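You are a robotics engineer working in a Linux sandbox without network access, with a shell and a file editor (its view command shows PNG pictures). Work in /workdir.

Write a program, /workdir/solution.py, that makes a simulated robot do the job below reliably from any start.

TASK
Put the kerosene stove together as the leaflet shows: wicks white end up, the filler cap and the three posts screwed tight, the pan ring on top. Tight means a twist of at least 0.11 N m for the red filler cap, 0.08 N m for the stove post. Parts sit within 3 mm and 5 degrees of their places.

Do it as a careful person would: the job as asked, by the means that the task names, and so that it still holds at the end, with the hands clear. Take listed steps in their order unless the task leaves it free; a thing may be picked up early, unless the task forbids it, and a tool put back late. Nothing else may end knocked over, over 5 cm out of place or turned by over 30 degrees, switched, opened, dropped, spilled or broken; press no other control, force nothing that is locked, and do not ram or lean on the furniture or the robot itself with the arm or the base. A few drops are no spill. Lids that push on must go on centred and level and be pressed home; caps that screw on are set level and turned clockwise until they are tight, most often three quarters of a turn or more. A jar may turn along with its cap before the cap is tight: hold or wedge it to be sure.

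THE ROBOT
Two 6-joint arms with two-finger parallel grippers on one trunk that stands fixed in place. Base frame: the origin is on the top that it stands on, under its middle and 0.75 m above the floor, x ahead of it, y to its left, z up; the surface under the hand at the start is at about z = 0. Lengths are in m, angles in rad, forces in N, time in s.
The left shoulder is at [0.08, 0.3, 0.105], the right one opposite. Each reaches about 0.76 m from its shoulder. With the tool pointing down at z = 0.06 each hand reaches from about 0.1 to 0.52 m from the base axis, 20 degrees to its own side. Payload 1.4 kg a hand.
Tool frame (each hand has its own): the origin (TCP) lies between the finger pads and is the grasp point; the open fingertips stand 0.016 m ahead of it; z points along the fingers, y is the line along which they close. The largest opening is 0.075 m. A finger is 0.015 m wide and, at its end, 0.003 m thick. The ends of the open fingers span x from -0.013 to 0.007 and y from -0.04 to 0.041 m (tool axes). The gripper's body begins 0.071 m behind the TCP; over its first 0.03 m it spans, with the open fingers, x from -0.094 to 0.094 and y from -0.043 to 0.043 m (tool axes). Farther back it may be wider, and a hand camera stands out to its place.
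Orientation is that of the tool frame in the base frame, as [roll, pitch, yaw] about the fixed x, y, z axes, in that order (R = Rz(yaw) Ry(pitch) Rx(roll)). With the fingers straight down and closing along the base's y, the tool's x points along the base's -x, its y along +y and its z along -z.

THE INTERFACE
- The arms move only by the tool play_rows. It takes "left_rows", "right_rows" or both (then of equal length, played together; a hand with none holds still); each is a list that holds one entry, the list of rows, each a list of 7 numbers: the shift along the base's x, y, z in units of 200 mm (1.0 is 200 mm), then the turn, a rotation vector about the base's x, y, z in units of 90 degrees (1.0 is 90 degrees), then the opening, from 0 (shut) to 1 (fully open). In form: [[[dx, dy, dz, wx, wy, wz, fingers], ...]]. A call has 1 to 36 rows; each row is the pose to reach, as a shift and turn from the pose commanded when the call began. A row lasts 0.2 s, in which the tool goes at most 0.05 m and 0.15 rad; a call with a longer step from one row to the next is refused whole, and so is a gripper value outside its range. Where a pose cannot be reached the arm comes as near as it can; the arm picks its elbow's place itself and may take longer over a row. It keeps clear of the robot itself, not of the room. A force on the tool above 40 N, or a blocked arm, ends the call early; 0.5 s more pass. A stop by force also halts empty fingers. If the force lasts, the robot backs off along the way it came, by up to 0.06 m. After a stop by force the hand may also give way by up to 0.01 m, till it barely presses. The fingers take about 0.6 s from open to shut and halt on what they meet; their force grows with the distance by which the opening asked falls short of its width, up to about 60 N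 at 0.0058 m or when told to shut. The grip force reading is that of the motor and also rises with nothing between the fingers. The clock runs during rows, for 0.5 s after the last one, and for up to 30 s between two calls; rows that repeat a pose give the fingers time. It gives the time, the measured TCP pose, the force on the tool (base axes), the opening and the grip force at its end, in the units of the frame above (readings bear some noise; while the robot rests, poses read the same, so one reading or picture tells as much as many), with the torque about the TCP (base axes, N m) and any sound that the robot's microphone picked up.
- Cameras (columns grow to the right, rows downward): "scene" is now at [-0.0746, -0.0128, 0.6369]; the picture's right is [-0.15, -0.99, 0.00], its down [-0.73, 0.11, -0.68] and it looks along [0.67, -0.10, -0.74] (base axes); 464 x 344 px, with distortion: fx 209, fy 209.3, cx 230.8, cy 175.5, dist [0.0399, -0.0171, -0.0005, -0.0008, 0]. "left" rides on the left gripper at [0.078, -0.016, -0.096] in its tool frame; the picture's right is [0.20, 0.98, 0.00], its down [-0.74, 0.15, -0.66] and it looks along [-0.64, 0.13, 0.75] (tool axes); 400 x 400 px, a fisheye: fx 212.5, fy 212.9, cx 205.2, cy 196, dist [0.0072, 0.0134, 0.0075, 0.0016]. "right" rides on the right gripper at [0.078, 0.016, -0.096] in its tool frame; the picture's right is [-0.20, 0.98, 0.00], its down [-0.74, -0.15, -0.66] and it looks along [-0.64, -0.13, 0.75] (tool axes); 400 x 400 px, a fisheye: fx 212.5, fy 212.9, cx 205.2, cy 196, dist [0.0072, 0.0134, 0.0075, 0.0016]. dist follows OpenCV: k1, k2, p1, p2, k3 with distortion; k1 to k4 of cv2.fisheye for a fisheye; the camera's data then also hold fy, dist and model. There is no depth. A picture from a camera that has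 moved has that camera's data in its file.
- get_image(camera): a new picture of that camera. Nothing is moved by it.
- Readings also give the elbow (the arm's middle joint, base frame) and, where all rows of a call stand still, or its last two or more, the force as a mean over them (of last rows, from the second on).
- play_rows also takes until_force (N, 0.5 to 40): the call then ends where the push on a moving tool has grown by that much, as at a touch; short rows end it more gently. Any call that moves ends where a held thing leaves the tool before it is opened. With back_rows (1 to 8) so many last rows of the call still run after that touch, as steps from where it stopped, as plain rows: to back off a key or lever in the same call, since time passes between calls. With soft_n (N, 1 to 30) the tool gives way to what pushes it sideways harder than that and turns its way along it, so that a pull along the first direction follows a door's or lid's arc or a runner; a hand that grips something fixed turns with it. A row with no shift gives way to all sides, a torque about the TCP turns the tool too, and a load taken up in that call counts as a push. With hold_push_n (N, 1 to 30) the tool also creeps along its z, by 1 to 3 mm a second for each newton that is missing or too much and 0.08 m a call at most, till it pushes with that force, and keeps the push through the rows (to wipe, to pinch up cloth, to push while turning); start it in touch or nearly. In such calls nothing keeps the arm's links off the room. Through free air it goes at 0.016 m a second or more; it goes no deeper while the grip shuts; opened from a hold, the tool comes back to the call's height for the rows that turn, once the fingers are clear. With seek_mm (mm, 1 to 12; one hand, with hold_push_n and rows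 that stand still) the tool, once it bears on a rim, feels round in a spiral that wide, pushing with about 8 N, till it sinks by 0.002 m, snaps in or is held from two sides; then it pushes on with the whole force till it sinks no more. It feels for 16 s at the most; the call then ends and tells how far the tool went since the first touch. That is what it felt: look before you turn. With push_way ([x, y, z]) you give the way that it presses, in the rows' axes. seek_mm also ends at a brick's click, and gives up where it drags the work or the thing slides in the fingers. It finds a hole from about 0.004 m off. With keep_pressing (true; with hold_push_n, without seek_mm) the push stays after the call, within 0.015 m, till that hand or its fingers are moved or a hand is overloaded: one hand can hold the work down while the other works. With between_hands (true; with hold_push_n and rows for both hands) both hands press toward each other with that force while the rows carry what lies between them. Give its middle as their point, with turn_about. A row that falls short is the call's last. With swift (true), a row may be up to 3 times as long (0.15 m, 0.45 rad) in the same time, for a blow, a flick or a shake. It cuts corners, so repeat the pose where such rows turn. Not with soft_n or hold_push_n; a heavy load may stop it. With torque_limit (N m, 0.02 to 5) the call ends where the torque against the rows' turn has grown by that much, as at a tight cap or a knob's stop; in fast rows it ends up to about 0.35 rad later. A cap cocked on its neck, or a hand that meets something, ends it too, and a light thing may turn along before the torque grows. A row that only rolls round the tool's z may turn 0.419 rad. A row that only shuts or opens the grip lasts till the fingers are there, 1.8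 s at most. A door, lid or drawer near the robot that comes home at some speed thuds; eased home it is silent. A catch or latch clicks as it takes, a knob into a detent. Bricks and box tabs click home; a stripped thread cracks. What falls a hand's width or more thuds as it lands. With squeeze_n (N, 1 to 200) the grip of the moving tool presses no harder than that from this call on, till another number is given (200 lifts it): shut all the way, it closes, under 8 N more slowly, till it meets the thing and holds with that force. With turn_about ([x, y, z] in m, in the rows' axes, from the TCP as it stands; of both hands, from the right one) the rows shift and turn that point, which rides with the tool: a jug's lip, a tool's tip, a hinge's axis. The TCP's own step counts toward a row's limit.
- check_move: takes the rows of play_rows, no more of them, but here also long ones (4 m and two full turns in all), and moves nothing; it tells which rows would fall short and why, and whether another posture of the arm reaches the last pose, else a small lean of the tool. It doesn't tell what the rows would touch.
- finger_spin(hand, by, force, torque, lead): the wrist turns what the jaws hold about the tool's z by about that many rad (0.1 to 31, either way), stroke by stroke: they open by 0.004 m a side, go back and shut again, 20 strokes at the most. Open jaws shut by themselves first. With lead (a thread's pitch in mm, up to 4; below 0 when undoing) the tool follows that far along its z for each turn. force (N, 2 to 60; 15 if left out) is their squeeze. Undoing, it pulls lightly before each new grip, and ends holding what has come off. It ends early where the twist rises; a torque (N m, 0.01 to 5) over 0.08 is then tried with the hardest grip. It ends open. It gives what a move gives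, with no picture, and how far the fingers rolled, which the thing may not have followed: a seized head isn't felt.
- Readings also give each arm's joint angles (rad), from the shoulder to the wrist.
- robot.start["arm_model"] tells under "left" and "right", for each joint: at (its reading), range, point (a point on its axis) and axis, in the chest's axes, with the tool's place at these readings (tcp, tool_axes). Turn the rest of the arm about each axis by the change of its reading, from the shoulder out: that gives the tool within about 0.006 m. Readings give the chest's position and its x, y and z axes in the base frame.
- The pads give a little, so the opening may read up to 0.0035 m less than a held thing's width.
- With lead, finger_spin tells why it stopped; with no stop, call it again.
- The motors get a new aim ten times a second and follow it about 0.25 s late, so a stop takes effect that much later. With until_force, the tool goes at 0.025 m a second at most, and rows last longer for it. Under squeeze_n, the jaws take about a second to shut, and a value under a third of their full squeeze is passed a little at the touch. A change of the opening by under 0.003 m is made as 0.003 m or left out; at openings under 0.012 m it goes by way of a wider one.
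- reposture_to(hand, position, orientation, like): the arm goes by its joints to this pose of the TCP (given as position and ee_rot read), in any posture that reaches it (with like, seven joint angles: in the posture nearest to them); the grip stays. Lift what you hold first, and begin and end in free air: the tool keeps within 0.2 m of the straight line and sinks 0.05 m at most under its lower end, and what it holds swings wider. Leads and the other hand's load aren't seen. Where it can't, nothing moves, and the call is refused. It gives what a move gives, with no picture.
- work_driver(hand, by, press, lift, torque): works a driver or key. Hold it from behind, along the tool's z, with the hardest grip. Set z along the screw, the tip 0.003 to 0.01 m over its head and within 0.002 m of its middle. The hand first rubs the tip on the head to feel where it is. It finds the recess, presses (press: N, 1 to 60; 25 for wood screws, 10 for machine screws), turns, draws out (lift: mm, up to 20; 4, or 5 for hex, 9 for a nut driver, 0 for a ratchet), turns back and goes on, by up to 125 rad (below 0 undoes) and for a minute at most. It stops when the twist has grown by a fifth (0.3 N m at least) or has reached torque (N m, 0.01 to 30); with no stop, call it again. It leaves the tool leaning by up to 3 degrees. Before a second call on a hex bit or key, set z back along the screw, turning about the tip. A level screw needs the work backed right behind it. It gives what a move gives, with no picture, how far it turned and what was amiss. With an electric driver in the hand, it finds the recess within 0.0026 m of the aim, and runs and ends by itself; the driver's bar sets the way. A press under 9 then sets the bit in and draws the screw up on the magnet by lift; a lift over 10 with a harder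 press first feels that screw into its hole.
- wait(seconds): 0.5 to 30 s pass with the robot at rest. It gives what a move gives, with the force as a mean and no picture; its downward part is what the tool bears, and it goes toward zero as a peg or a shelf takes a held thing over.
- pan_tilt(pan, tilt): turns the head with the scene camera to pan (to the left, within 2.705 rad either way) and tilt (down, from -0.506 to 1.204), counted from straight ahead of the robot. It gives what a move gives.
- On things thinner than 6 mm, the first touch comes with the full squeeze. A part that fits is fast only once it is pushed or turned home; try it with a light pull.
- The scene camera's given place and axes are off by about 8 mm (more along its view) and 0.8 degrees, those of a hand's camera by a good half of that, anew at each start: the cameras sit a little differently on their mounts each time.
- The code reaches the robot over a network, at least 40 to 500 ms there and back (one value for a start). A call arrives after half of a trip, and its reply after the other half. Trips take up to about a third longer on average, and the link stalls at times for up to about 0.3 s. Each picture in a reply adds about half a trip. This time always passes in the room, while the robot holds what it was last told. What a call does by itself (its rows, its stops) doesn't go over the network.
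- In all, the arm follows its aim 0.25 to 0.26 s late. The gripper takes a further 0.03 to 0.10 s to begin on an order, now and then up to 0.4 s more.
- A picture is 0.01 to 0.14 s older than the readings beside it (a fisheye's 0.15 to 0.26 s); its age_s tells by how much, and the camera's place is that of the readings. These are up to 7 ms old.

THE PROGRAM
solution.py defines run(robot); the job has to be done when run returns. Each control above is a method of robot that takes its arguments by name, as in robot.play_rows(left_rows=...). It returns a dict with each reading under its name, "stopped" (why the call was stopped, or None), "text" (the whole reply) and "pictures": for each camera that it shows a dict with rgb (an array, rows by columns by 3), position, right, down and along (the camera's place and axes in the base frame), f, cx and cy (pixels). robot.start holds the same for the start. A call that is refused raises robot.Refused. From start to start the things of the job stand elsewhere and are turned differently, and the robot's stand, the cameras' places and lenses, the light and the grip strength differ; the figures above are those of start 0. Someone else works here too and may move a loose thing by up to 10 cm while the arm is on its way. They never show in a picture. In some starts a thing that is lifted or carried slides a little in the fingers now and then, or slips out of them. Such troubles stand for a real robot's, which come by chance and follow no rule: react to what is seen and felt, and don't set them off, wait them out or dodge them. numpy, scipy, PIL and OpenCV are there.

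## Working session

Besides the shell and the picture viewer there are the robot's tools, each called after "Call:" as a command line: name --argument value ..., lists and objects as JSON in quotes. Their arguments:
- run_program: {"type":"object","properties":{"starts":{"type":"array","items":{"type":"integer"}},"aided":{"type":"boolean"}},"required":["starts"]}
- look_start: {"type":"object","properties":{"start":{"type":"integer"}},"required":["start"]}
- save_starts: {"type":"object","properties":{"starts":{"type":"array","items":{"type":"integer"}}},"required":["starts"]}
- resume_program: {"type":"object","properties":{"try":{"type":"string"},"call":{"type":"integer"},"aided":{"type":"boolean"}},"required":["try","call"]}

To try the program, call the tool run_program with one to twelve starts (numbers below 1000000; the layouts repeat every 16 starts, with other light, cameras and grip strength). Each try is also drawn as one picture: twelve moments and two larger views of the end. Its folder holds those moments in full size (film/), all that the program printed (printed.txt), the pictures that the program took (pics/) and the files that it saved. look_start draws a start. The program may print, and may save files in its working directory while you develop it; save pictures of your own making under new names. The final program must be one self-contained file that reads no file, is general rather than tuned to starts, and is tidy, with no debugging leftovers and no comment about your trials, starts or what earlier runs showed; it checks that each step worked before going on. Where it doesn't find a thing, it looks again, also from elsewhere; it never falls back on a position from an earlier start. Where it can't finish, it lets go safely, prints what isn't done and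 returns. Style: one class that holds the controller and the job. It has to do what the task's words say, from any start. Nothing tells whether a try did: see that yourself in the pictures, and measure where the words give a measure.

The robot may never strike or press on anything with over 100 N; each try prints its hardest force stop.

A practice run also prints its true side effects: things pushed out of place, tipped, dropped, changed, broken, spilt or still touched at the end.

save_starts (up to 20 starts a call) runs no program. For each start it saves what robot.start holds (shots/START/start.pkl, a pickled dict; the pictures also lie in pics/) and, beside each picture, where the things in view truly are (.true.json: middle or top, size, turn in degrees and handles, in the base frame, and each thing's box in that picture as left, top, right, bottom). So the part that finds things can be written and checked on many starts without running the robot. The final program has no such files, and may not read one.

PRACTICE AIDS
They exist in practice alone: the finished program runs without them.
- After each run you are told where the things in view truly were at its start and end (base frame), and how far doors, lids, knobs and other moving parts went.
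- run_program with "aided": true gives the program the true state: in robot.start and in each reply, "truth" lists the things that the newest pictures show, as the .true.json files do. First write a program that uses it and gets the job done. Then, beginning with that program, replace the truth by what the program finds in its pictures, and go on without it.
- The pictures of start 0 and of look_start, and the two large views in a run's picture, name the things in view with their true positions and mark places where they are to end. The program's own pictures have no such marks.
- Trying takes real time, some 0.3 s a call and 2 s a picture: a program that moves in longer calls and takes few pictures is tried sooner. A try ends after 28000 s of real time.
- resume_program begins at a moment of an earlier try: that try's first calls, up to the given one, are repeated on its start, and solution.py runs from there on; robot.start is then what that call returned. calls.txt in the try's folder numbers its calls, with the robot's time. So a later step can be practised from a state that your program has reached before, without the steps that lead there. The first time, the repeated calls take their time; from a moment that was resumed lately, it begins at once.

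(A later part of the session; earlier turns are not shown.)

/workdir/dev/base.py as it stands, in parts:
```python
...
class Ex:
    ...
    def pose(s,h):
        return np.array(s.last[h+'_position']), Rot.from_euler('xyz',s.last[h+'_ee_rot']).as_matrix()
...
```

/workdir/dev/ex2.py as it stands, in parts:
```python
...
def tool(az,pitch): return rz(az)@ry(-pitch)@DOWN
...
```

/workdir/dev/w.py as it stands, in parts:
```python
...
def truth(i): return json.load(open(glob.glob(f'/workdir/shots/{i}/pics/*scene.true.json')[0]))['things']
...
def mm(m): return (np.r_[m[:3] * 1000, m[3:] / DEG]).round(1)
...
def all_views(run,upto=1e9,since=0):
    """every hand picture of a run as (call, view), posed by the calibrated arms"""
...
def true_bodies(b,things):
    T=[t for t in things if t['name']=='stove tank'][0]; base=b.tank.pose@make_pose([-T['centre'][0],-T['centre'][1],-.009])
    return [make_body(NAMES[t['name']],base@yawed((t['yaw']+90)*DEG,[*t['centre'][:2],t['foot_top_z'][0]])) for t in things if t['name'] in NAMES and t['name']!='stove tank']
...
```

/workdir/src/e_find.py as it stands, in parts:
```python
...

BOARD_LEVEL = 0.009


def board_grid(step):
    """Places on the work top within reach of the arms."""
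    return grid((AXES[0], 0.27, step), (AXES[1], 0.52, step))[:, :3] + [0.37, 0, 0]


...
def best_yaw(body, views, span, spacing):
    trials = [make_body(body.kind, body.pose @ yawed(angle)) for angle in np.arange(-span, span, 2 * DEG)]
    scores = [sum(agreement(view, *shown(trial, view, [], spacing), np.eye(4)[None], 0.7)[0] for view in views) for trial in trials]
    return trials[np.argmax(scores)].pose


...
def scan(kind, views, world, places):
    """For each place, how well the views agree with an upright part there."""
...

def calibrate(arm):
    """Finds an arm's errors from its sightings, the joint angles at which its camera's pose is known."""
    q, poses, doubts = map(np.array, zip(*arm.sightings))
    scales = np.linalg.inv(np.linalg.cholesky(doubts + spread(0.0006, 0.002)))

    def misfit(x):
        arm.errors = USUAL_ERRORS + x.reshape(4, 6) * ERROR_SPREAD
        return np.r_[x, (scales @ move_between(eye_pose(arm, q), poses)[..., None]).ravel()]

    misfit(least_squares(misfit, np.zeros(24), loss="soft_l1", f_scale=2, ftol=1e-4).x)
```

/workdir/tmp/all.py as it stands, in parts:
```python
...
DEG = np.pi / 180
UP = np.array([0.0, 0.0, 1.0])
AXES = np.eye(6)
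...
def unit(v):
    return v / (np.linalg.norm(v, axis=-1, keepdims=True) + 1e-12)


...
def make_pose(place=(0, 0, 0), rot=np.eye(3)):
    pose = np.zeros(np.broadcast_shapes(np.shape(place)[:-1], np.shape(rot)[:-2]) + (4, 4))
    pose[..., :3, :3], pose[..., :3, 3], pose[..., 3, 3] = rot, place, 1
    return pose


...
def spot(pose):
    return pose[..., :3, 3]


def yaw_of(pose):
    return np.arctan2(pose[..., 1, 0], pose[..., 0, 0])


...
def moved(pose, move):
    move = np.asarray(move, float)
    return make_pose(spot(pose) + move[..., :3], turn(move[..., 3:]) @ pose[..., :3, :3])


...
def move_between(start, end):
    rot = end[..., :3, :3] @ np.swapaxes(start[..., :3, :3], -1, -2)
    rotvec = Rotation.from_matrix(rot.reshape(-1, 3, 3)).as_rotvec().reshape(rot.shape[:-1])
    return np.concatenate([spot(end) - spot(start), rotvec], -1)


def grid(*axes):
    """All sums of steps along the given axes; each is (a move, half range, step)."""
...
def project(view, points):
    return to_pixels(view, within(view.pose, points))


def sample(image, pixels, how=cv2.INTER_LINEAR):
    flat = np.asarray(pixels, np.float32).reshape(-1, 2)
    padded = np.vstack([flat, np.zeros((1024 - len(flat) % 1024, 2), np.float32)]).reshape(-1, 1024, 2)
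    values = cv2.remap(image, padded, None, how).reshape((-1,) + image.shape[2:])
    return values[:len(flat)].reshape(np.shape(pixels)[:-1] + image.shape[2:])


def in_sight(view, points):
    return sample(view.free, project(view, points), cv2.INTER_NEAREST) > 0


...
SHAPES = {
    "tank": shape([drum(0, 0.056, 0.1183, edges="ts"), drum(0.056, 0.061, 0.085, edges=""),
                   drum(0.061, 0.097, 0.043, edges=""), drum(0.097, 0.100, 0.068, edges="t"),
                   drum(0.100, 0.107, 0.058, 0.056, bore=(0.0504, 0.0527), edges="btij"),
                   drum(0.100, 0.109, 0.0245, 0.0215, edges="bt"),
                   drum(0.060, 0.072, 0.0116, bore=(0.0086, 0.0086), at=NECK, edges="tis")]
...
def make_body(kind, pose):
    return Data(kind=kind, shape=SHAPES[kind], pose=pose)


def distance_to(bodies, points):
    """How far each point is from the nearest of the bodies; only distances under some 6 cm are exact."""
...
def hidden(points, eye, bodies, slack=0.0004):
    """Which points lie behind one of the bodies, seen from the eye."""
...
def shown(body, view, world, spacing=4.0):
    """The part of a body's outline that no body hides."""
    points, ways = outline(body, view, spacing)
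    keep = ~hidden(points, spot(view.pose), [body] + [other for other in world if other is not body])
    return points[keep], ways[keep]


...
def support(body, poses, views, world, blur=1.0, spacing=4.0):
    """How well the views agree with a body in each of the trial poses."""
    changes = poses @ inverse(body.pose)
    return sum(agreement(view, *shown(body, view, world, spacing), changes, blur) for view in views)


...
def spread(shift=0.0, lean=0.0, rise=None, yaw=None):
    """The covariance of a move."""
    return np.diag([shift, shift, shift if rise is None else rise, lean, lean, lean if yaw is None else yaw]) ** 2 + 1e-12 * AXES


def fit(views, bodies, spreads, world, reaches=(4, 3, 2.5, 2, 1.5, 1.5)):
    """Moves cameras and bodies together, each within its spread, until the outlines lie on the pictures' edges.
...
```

View /workdir/tmp/a.png

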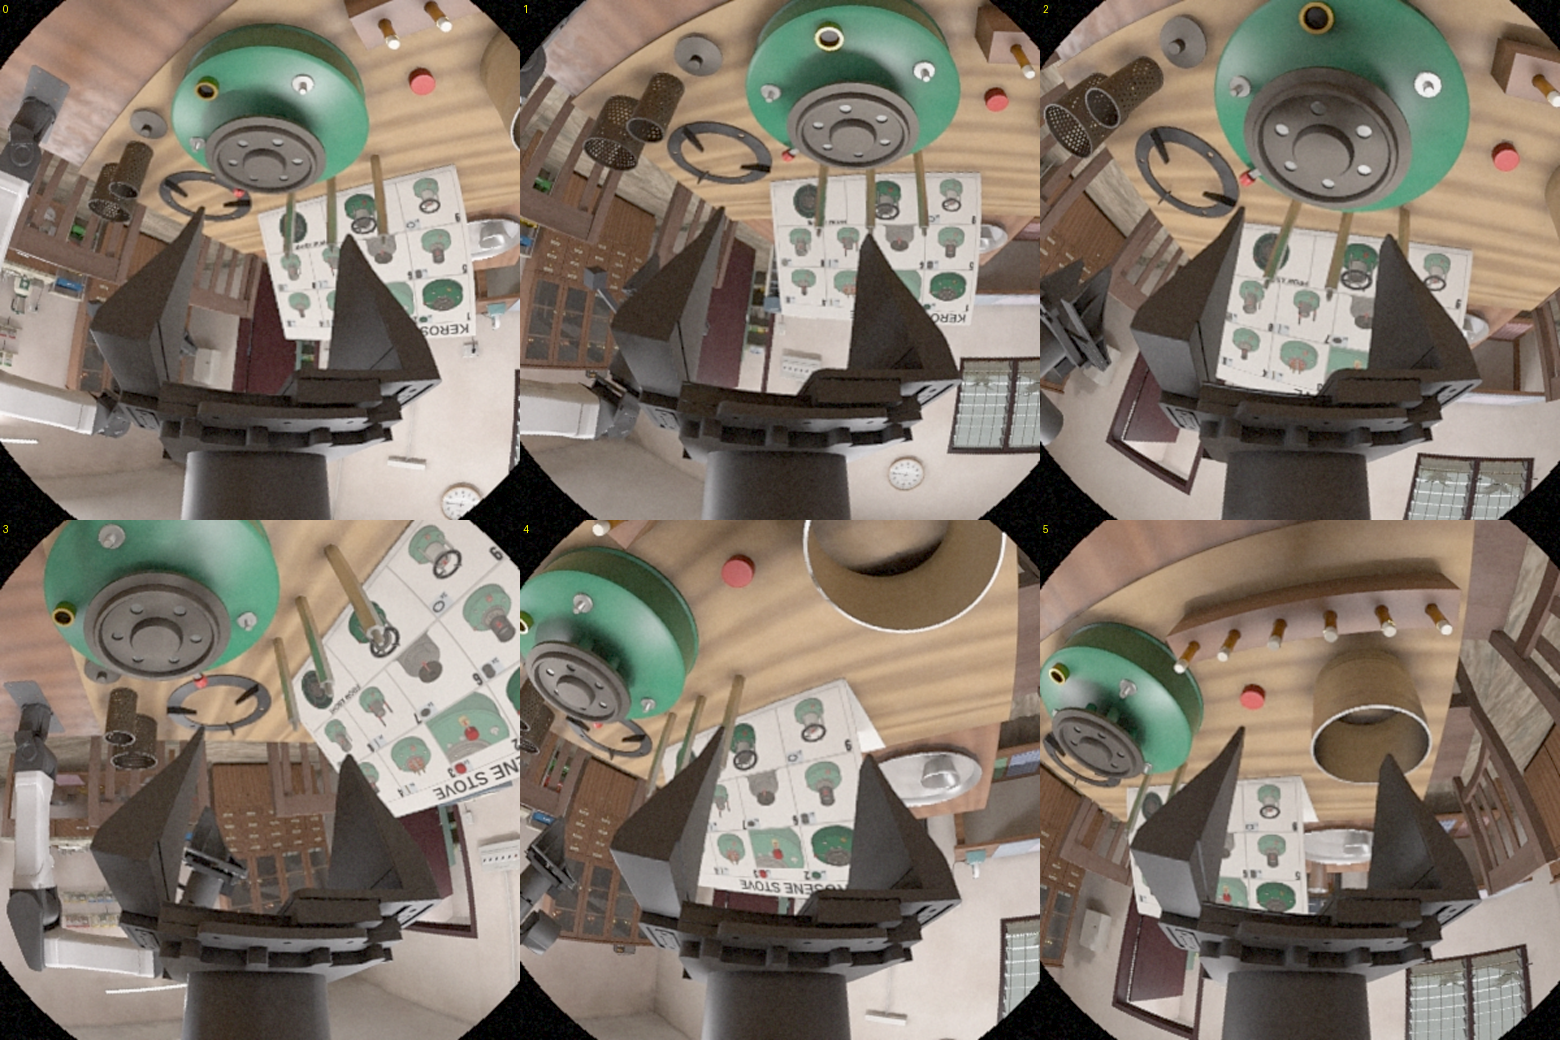

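```bash
cd /workdir && python3 - <<'E'
p='src/e_find.py'; s=open(p).read()
a=s.index('def calibrate(')
s=s[:a]+'''def white_tips(views, world, places):
    """For each place, how clearly the views show an upright wick there: a white end on a brass tube."""
    total, count = np.zeros(len(places)), 0.5 + 0.08 * len(views)
    for view in views:
        colour = np.log(view.smooth + 15)
        side = 0.0085 * unit(np.cross(places - spot(view.pose), UP))
        tip, tube, left, right = [sample(colour, project(view, places + z * UP + s * side)).T
                                  for z, s in ((0.058, 0), (0.044, 0), (0.058, -1), (0.058, 1))]
        contrast = np.min([tip[2] - tube[2], tip[2] - left[2], tip[2] - right[2], tube[0] - tube[2] - tip[0] + tip[2]], 0)
        seen = in_sight(view, places + 0.055 * UP) & ~hidden(places + 0.055 * UP, spot(view.pose), world)
        total += seen * np.clip(contrast / 0.35, 0, 1)
        count += seen
    return total / count


def certainty(body, views, world):
    """How clearly the views show a part where it is believed to be; over 0.4 or so, it is there."""
    if body.kind == "wick":
        return white_tips(views, [other for other in world if other is not body], spot(body.pose)[None])[0]
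    visible = sum(in_sight(view, shown(body, view, world)[0]).sum() for view in views)
    return support(body, body.pose[None], views, world, 0.7)[0] / (visible + 10)


def refine(body, views, world, span):
    """Corrects the place of an upright part, which may be off by the given distance."""
    trials = moved(body.pose, grid((AXES[0], span, 0.001), (AXES[1], span, 0.001)))
    score = support(body, trials, views, world, 0.8, 3)
    if body.kind == "wick":
        score *= 0.2 + white_tips(views, [other for other in world if other is not body], spot(trials))
    body.pose = trials[score.argmax()]
    if body.kind in SYMMETRY:
        body.pose = best_yaw(body, views, SYMMETRY[body.kind] / 2, 3)
    fit(views, [body], [spread(0.001 * (len(views) > 1)) for _ in views] + [spread(0.003, rise=0, yaw=0.03)], world, (3, 2, 1.5))


def find_parts(kind, count, views, world):
    """Up to so many parts of a kind that stand on the board, or in the rack."""
    size, racked = SHAPES[kind].radius, kind == "wick"
    places = board_grid(0.0025 if racked else 0.004) + (BOARD_LEVEL + RACK_LEVEL * racked) * UP
    places = places[distance_to([body for body in world if body.kind != "rack"], places + 0.01 * UP) > min(0.8 * size + 0.004, 0.05)]
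    score = white_tips(views, world, places) if racked else scan(kind, views, world, places)
    found = []
    for _ in range(count + 3):
        body = make_body(kind, make_pose(places[score.argmax()]))
        score[np.linalg.norm(places - spot(body.pose), axis=1) < size + 0.018] = -1
        refine(body, [Data(**vars(view)) for view in views], world + found, 0.004)
        body.certainty = certainty(body, views, world + found)
        if body.certainty > 0.35:
            found.append(body)
        if len(found) == count:
            break
    return found


'''+s[a:]
s=s.replace('BOARD_LEVEL = 0.009\n','BOARD_LEVEL = 0.009\nRACK_LEVEL = 0.027\nSYMMETRY = {"post": 60 * DEG, "ring": 120 * DEG}\n')
open(p,'w').write(s)
E
cat > /tmp/v.py <<'E'
exec(open('/workdir/dev/w.py').read())
for run in ('008_start2','008_start3','008_start5','008_start6'):
    b,st,VS=all_views(run,32); views=[v for n,v in VS if n<=30]; T=true_bodies(b,truth(1)); b.tank.shape=SHAPES['tank']; W=[b.tank]; t=time.time()
    for kind,c in (('ring',1),('shield',1),('wide',1),('narrow',1),('spreader',1),('post',3),('cap',1),('wick',6)):
        F=find_parts(kind,c+1,views,W); W+=F[:c]
        print(kind,*['%.2f(%.1f%s)'%(f.certainty,1000*min(np.linalg.norm(spot(x.pose)-spot(f.pose)) for x in T if x.kind==kind),' %.0f'%(yaw_of(f.pose)/DEG) if kind in SYMMETRY else '') for f in F],end=' | ')
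    print('%.0fs'%(time.time()-t))
    v=VS[-1][1]; kind={'2':'wick','3':'narrow','5':'cap','6':'post'}[run[-1]]; x=min([x for x in W if x.kind==kind],key=lambda x:np.linalg.norm(spot(x.pose)-spot(v.tool[v.arm.side<0]))); p0=x.pose
    refine(x,[v],W,.01); print('   close',kind,mm(move_between(p0,x.pose)),certainty(x,[v],W),end=' wrong: ')
    for d in ([.03,0,0],[0,.021,0],[-.03,-.03,0],[.02,-.07,0]):
        x.pose=moved(p0,d+[0,0,0]); refine(x,[v],W,.01); print('%.2f'%certainty(x,[v],W),end=' ')
    print()
E
python3 /tmp/v.py
```

```text
ring 0.62(1.3 1) | shield 0.59(1.0) | wide 0.54(1.8) | narrow 0.67(0.7) | spreader 0.54(0.6) | post 0.64(0.4 -26) 0.60(0.3 28) 0.57(0.3 26) 0.35(380.4 -1) | cap 0.66(0.3) | wick 0.80(0.4) 0.80(0.4) 0.70(0.2) 0.66(0.6) 0.68(1.1) 0.65(0.7) | 35s
   close wick [ 0.9 -0.1  0.  -0.   0.   0. ] 0.4150147679485852 wrong: 0.00 0.00 0.00 0.00 
ring 0.62(1.3 -0) | shield 0.63(0.8) | wide 0.55(0.5) | narrow 0.67(0.5) | spreader 0.56(0.6) | post 0.62(0.2 -28) 0.59(0.7 28) 0.60(0.7 28) | cap 0.65(0.4) | wick 0.80(0.6) 0.77(0.5) 0.77(1.0) 0.73(0.2) 0.64(0.8) 0.58(0.8) | 35s
   close narrow [-0.1  1.3  0.  -0.   0.   0. ] 0.7438433670956675 wrong: 0.20 0.18 0.05 0.12 
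ring 0.63(1.2 0) | shield 0.64(0.7) | wide 0.57(0.5) | narrow 0.70(0.3) | spreader 0.56(0.4) | post 0.64(0.1 -27) 0.63(0.5 28) 0.59(0.5 26) | cap 0.67(0.6) | wick 0.80(0.3) 0.80(0.4) 0.73(0.4) 0.71(0.6) 0.59(0.8) 0.56(0.5) | 34s
   close cap [ 1.4 -1.6 -0.  -0.   0.  -0. ] 0.5932367286168827 wrong: 0.09 0.11 0.13 0.03 
ring 0.63(1.1 -0) | shield 0.62(0.4) | wide 0.59(1.1) | narrow 0.67(0.9) | spreader 0.56(0.5) | post 0.62(0.4 -28) 0.61(0.4 28) 0.59(0.6 26) | cap 0.67(0.5) | wick 0.83(0.5) 0.80(0.7) 0.74(0.1) 0.67(0.4) 0.71(0.2) 0.71(0.7) | 36s
   close post [-3.8 -1.9 -0.   0.  -0.   2.1] 0.6026527305801477 wrong: 0.61 0.29 0.23 -0.03 
```

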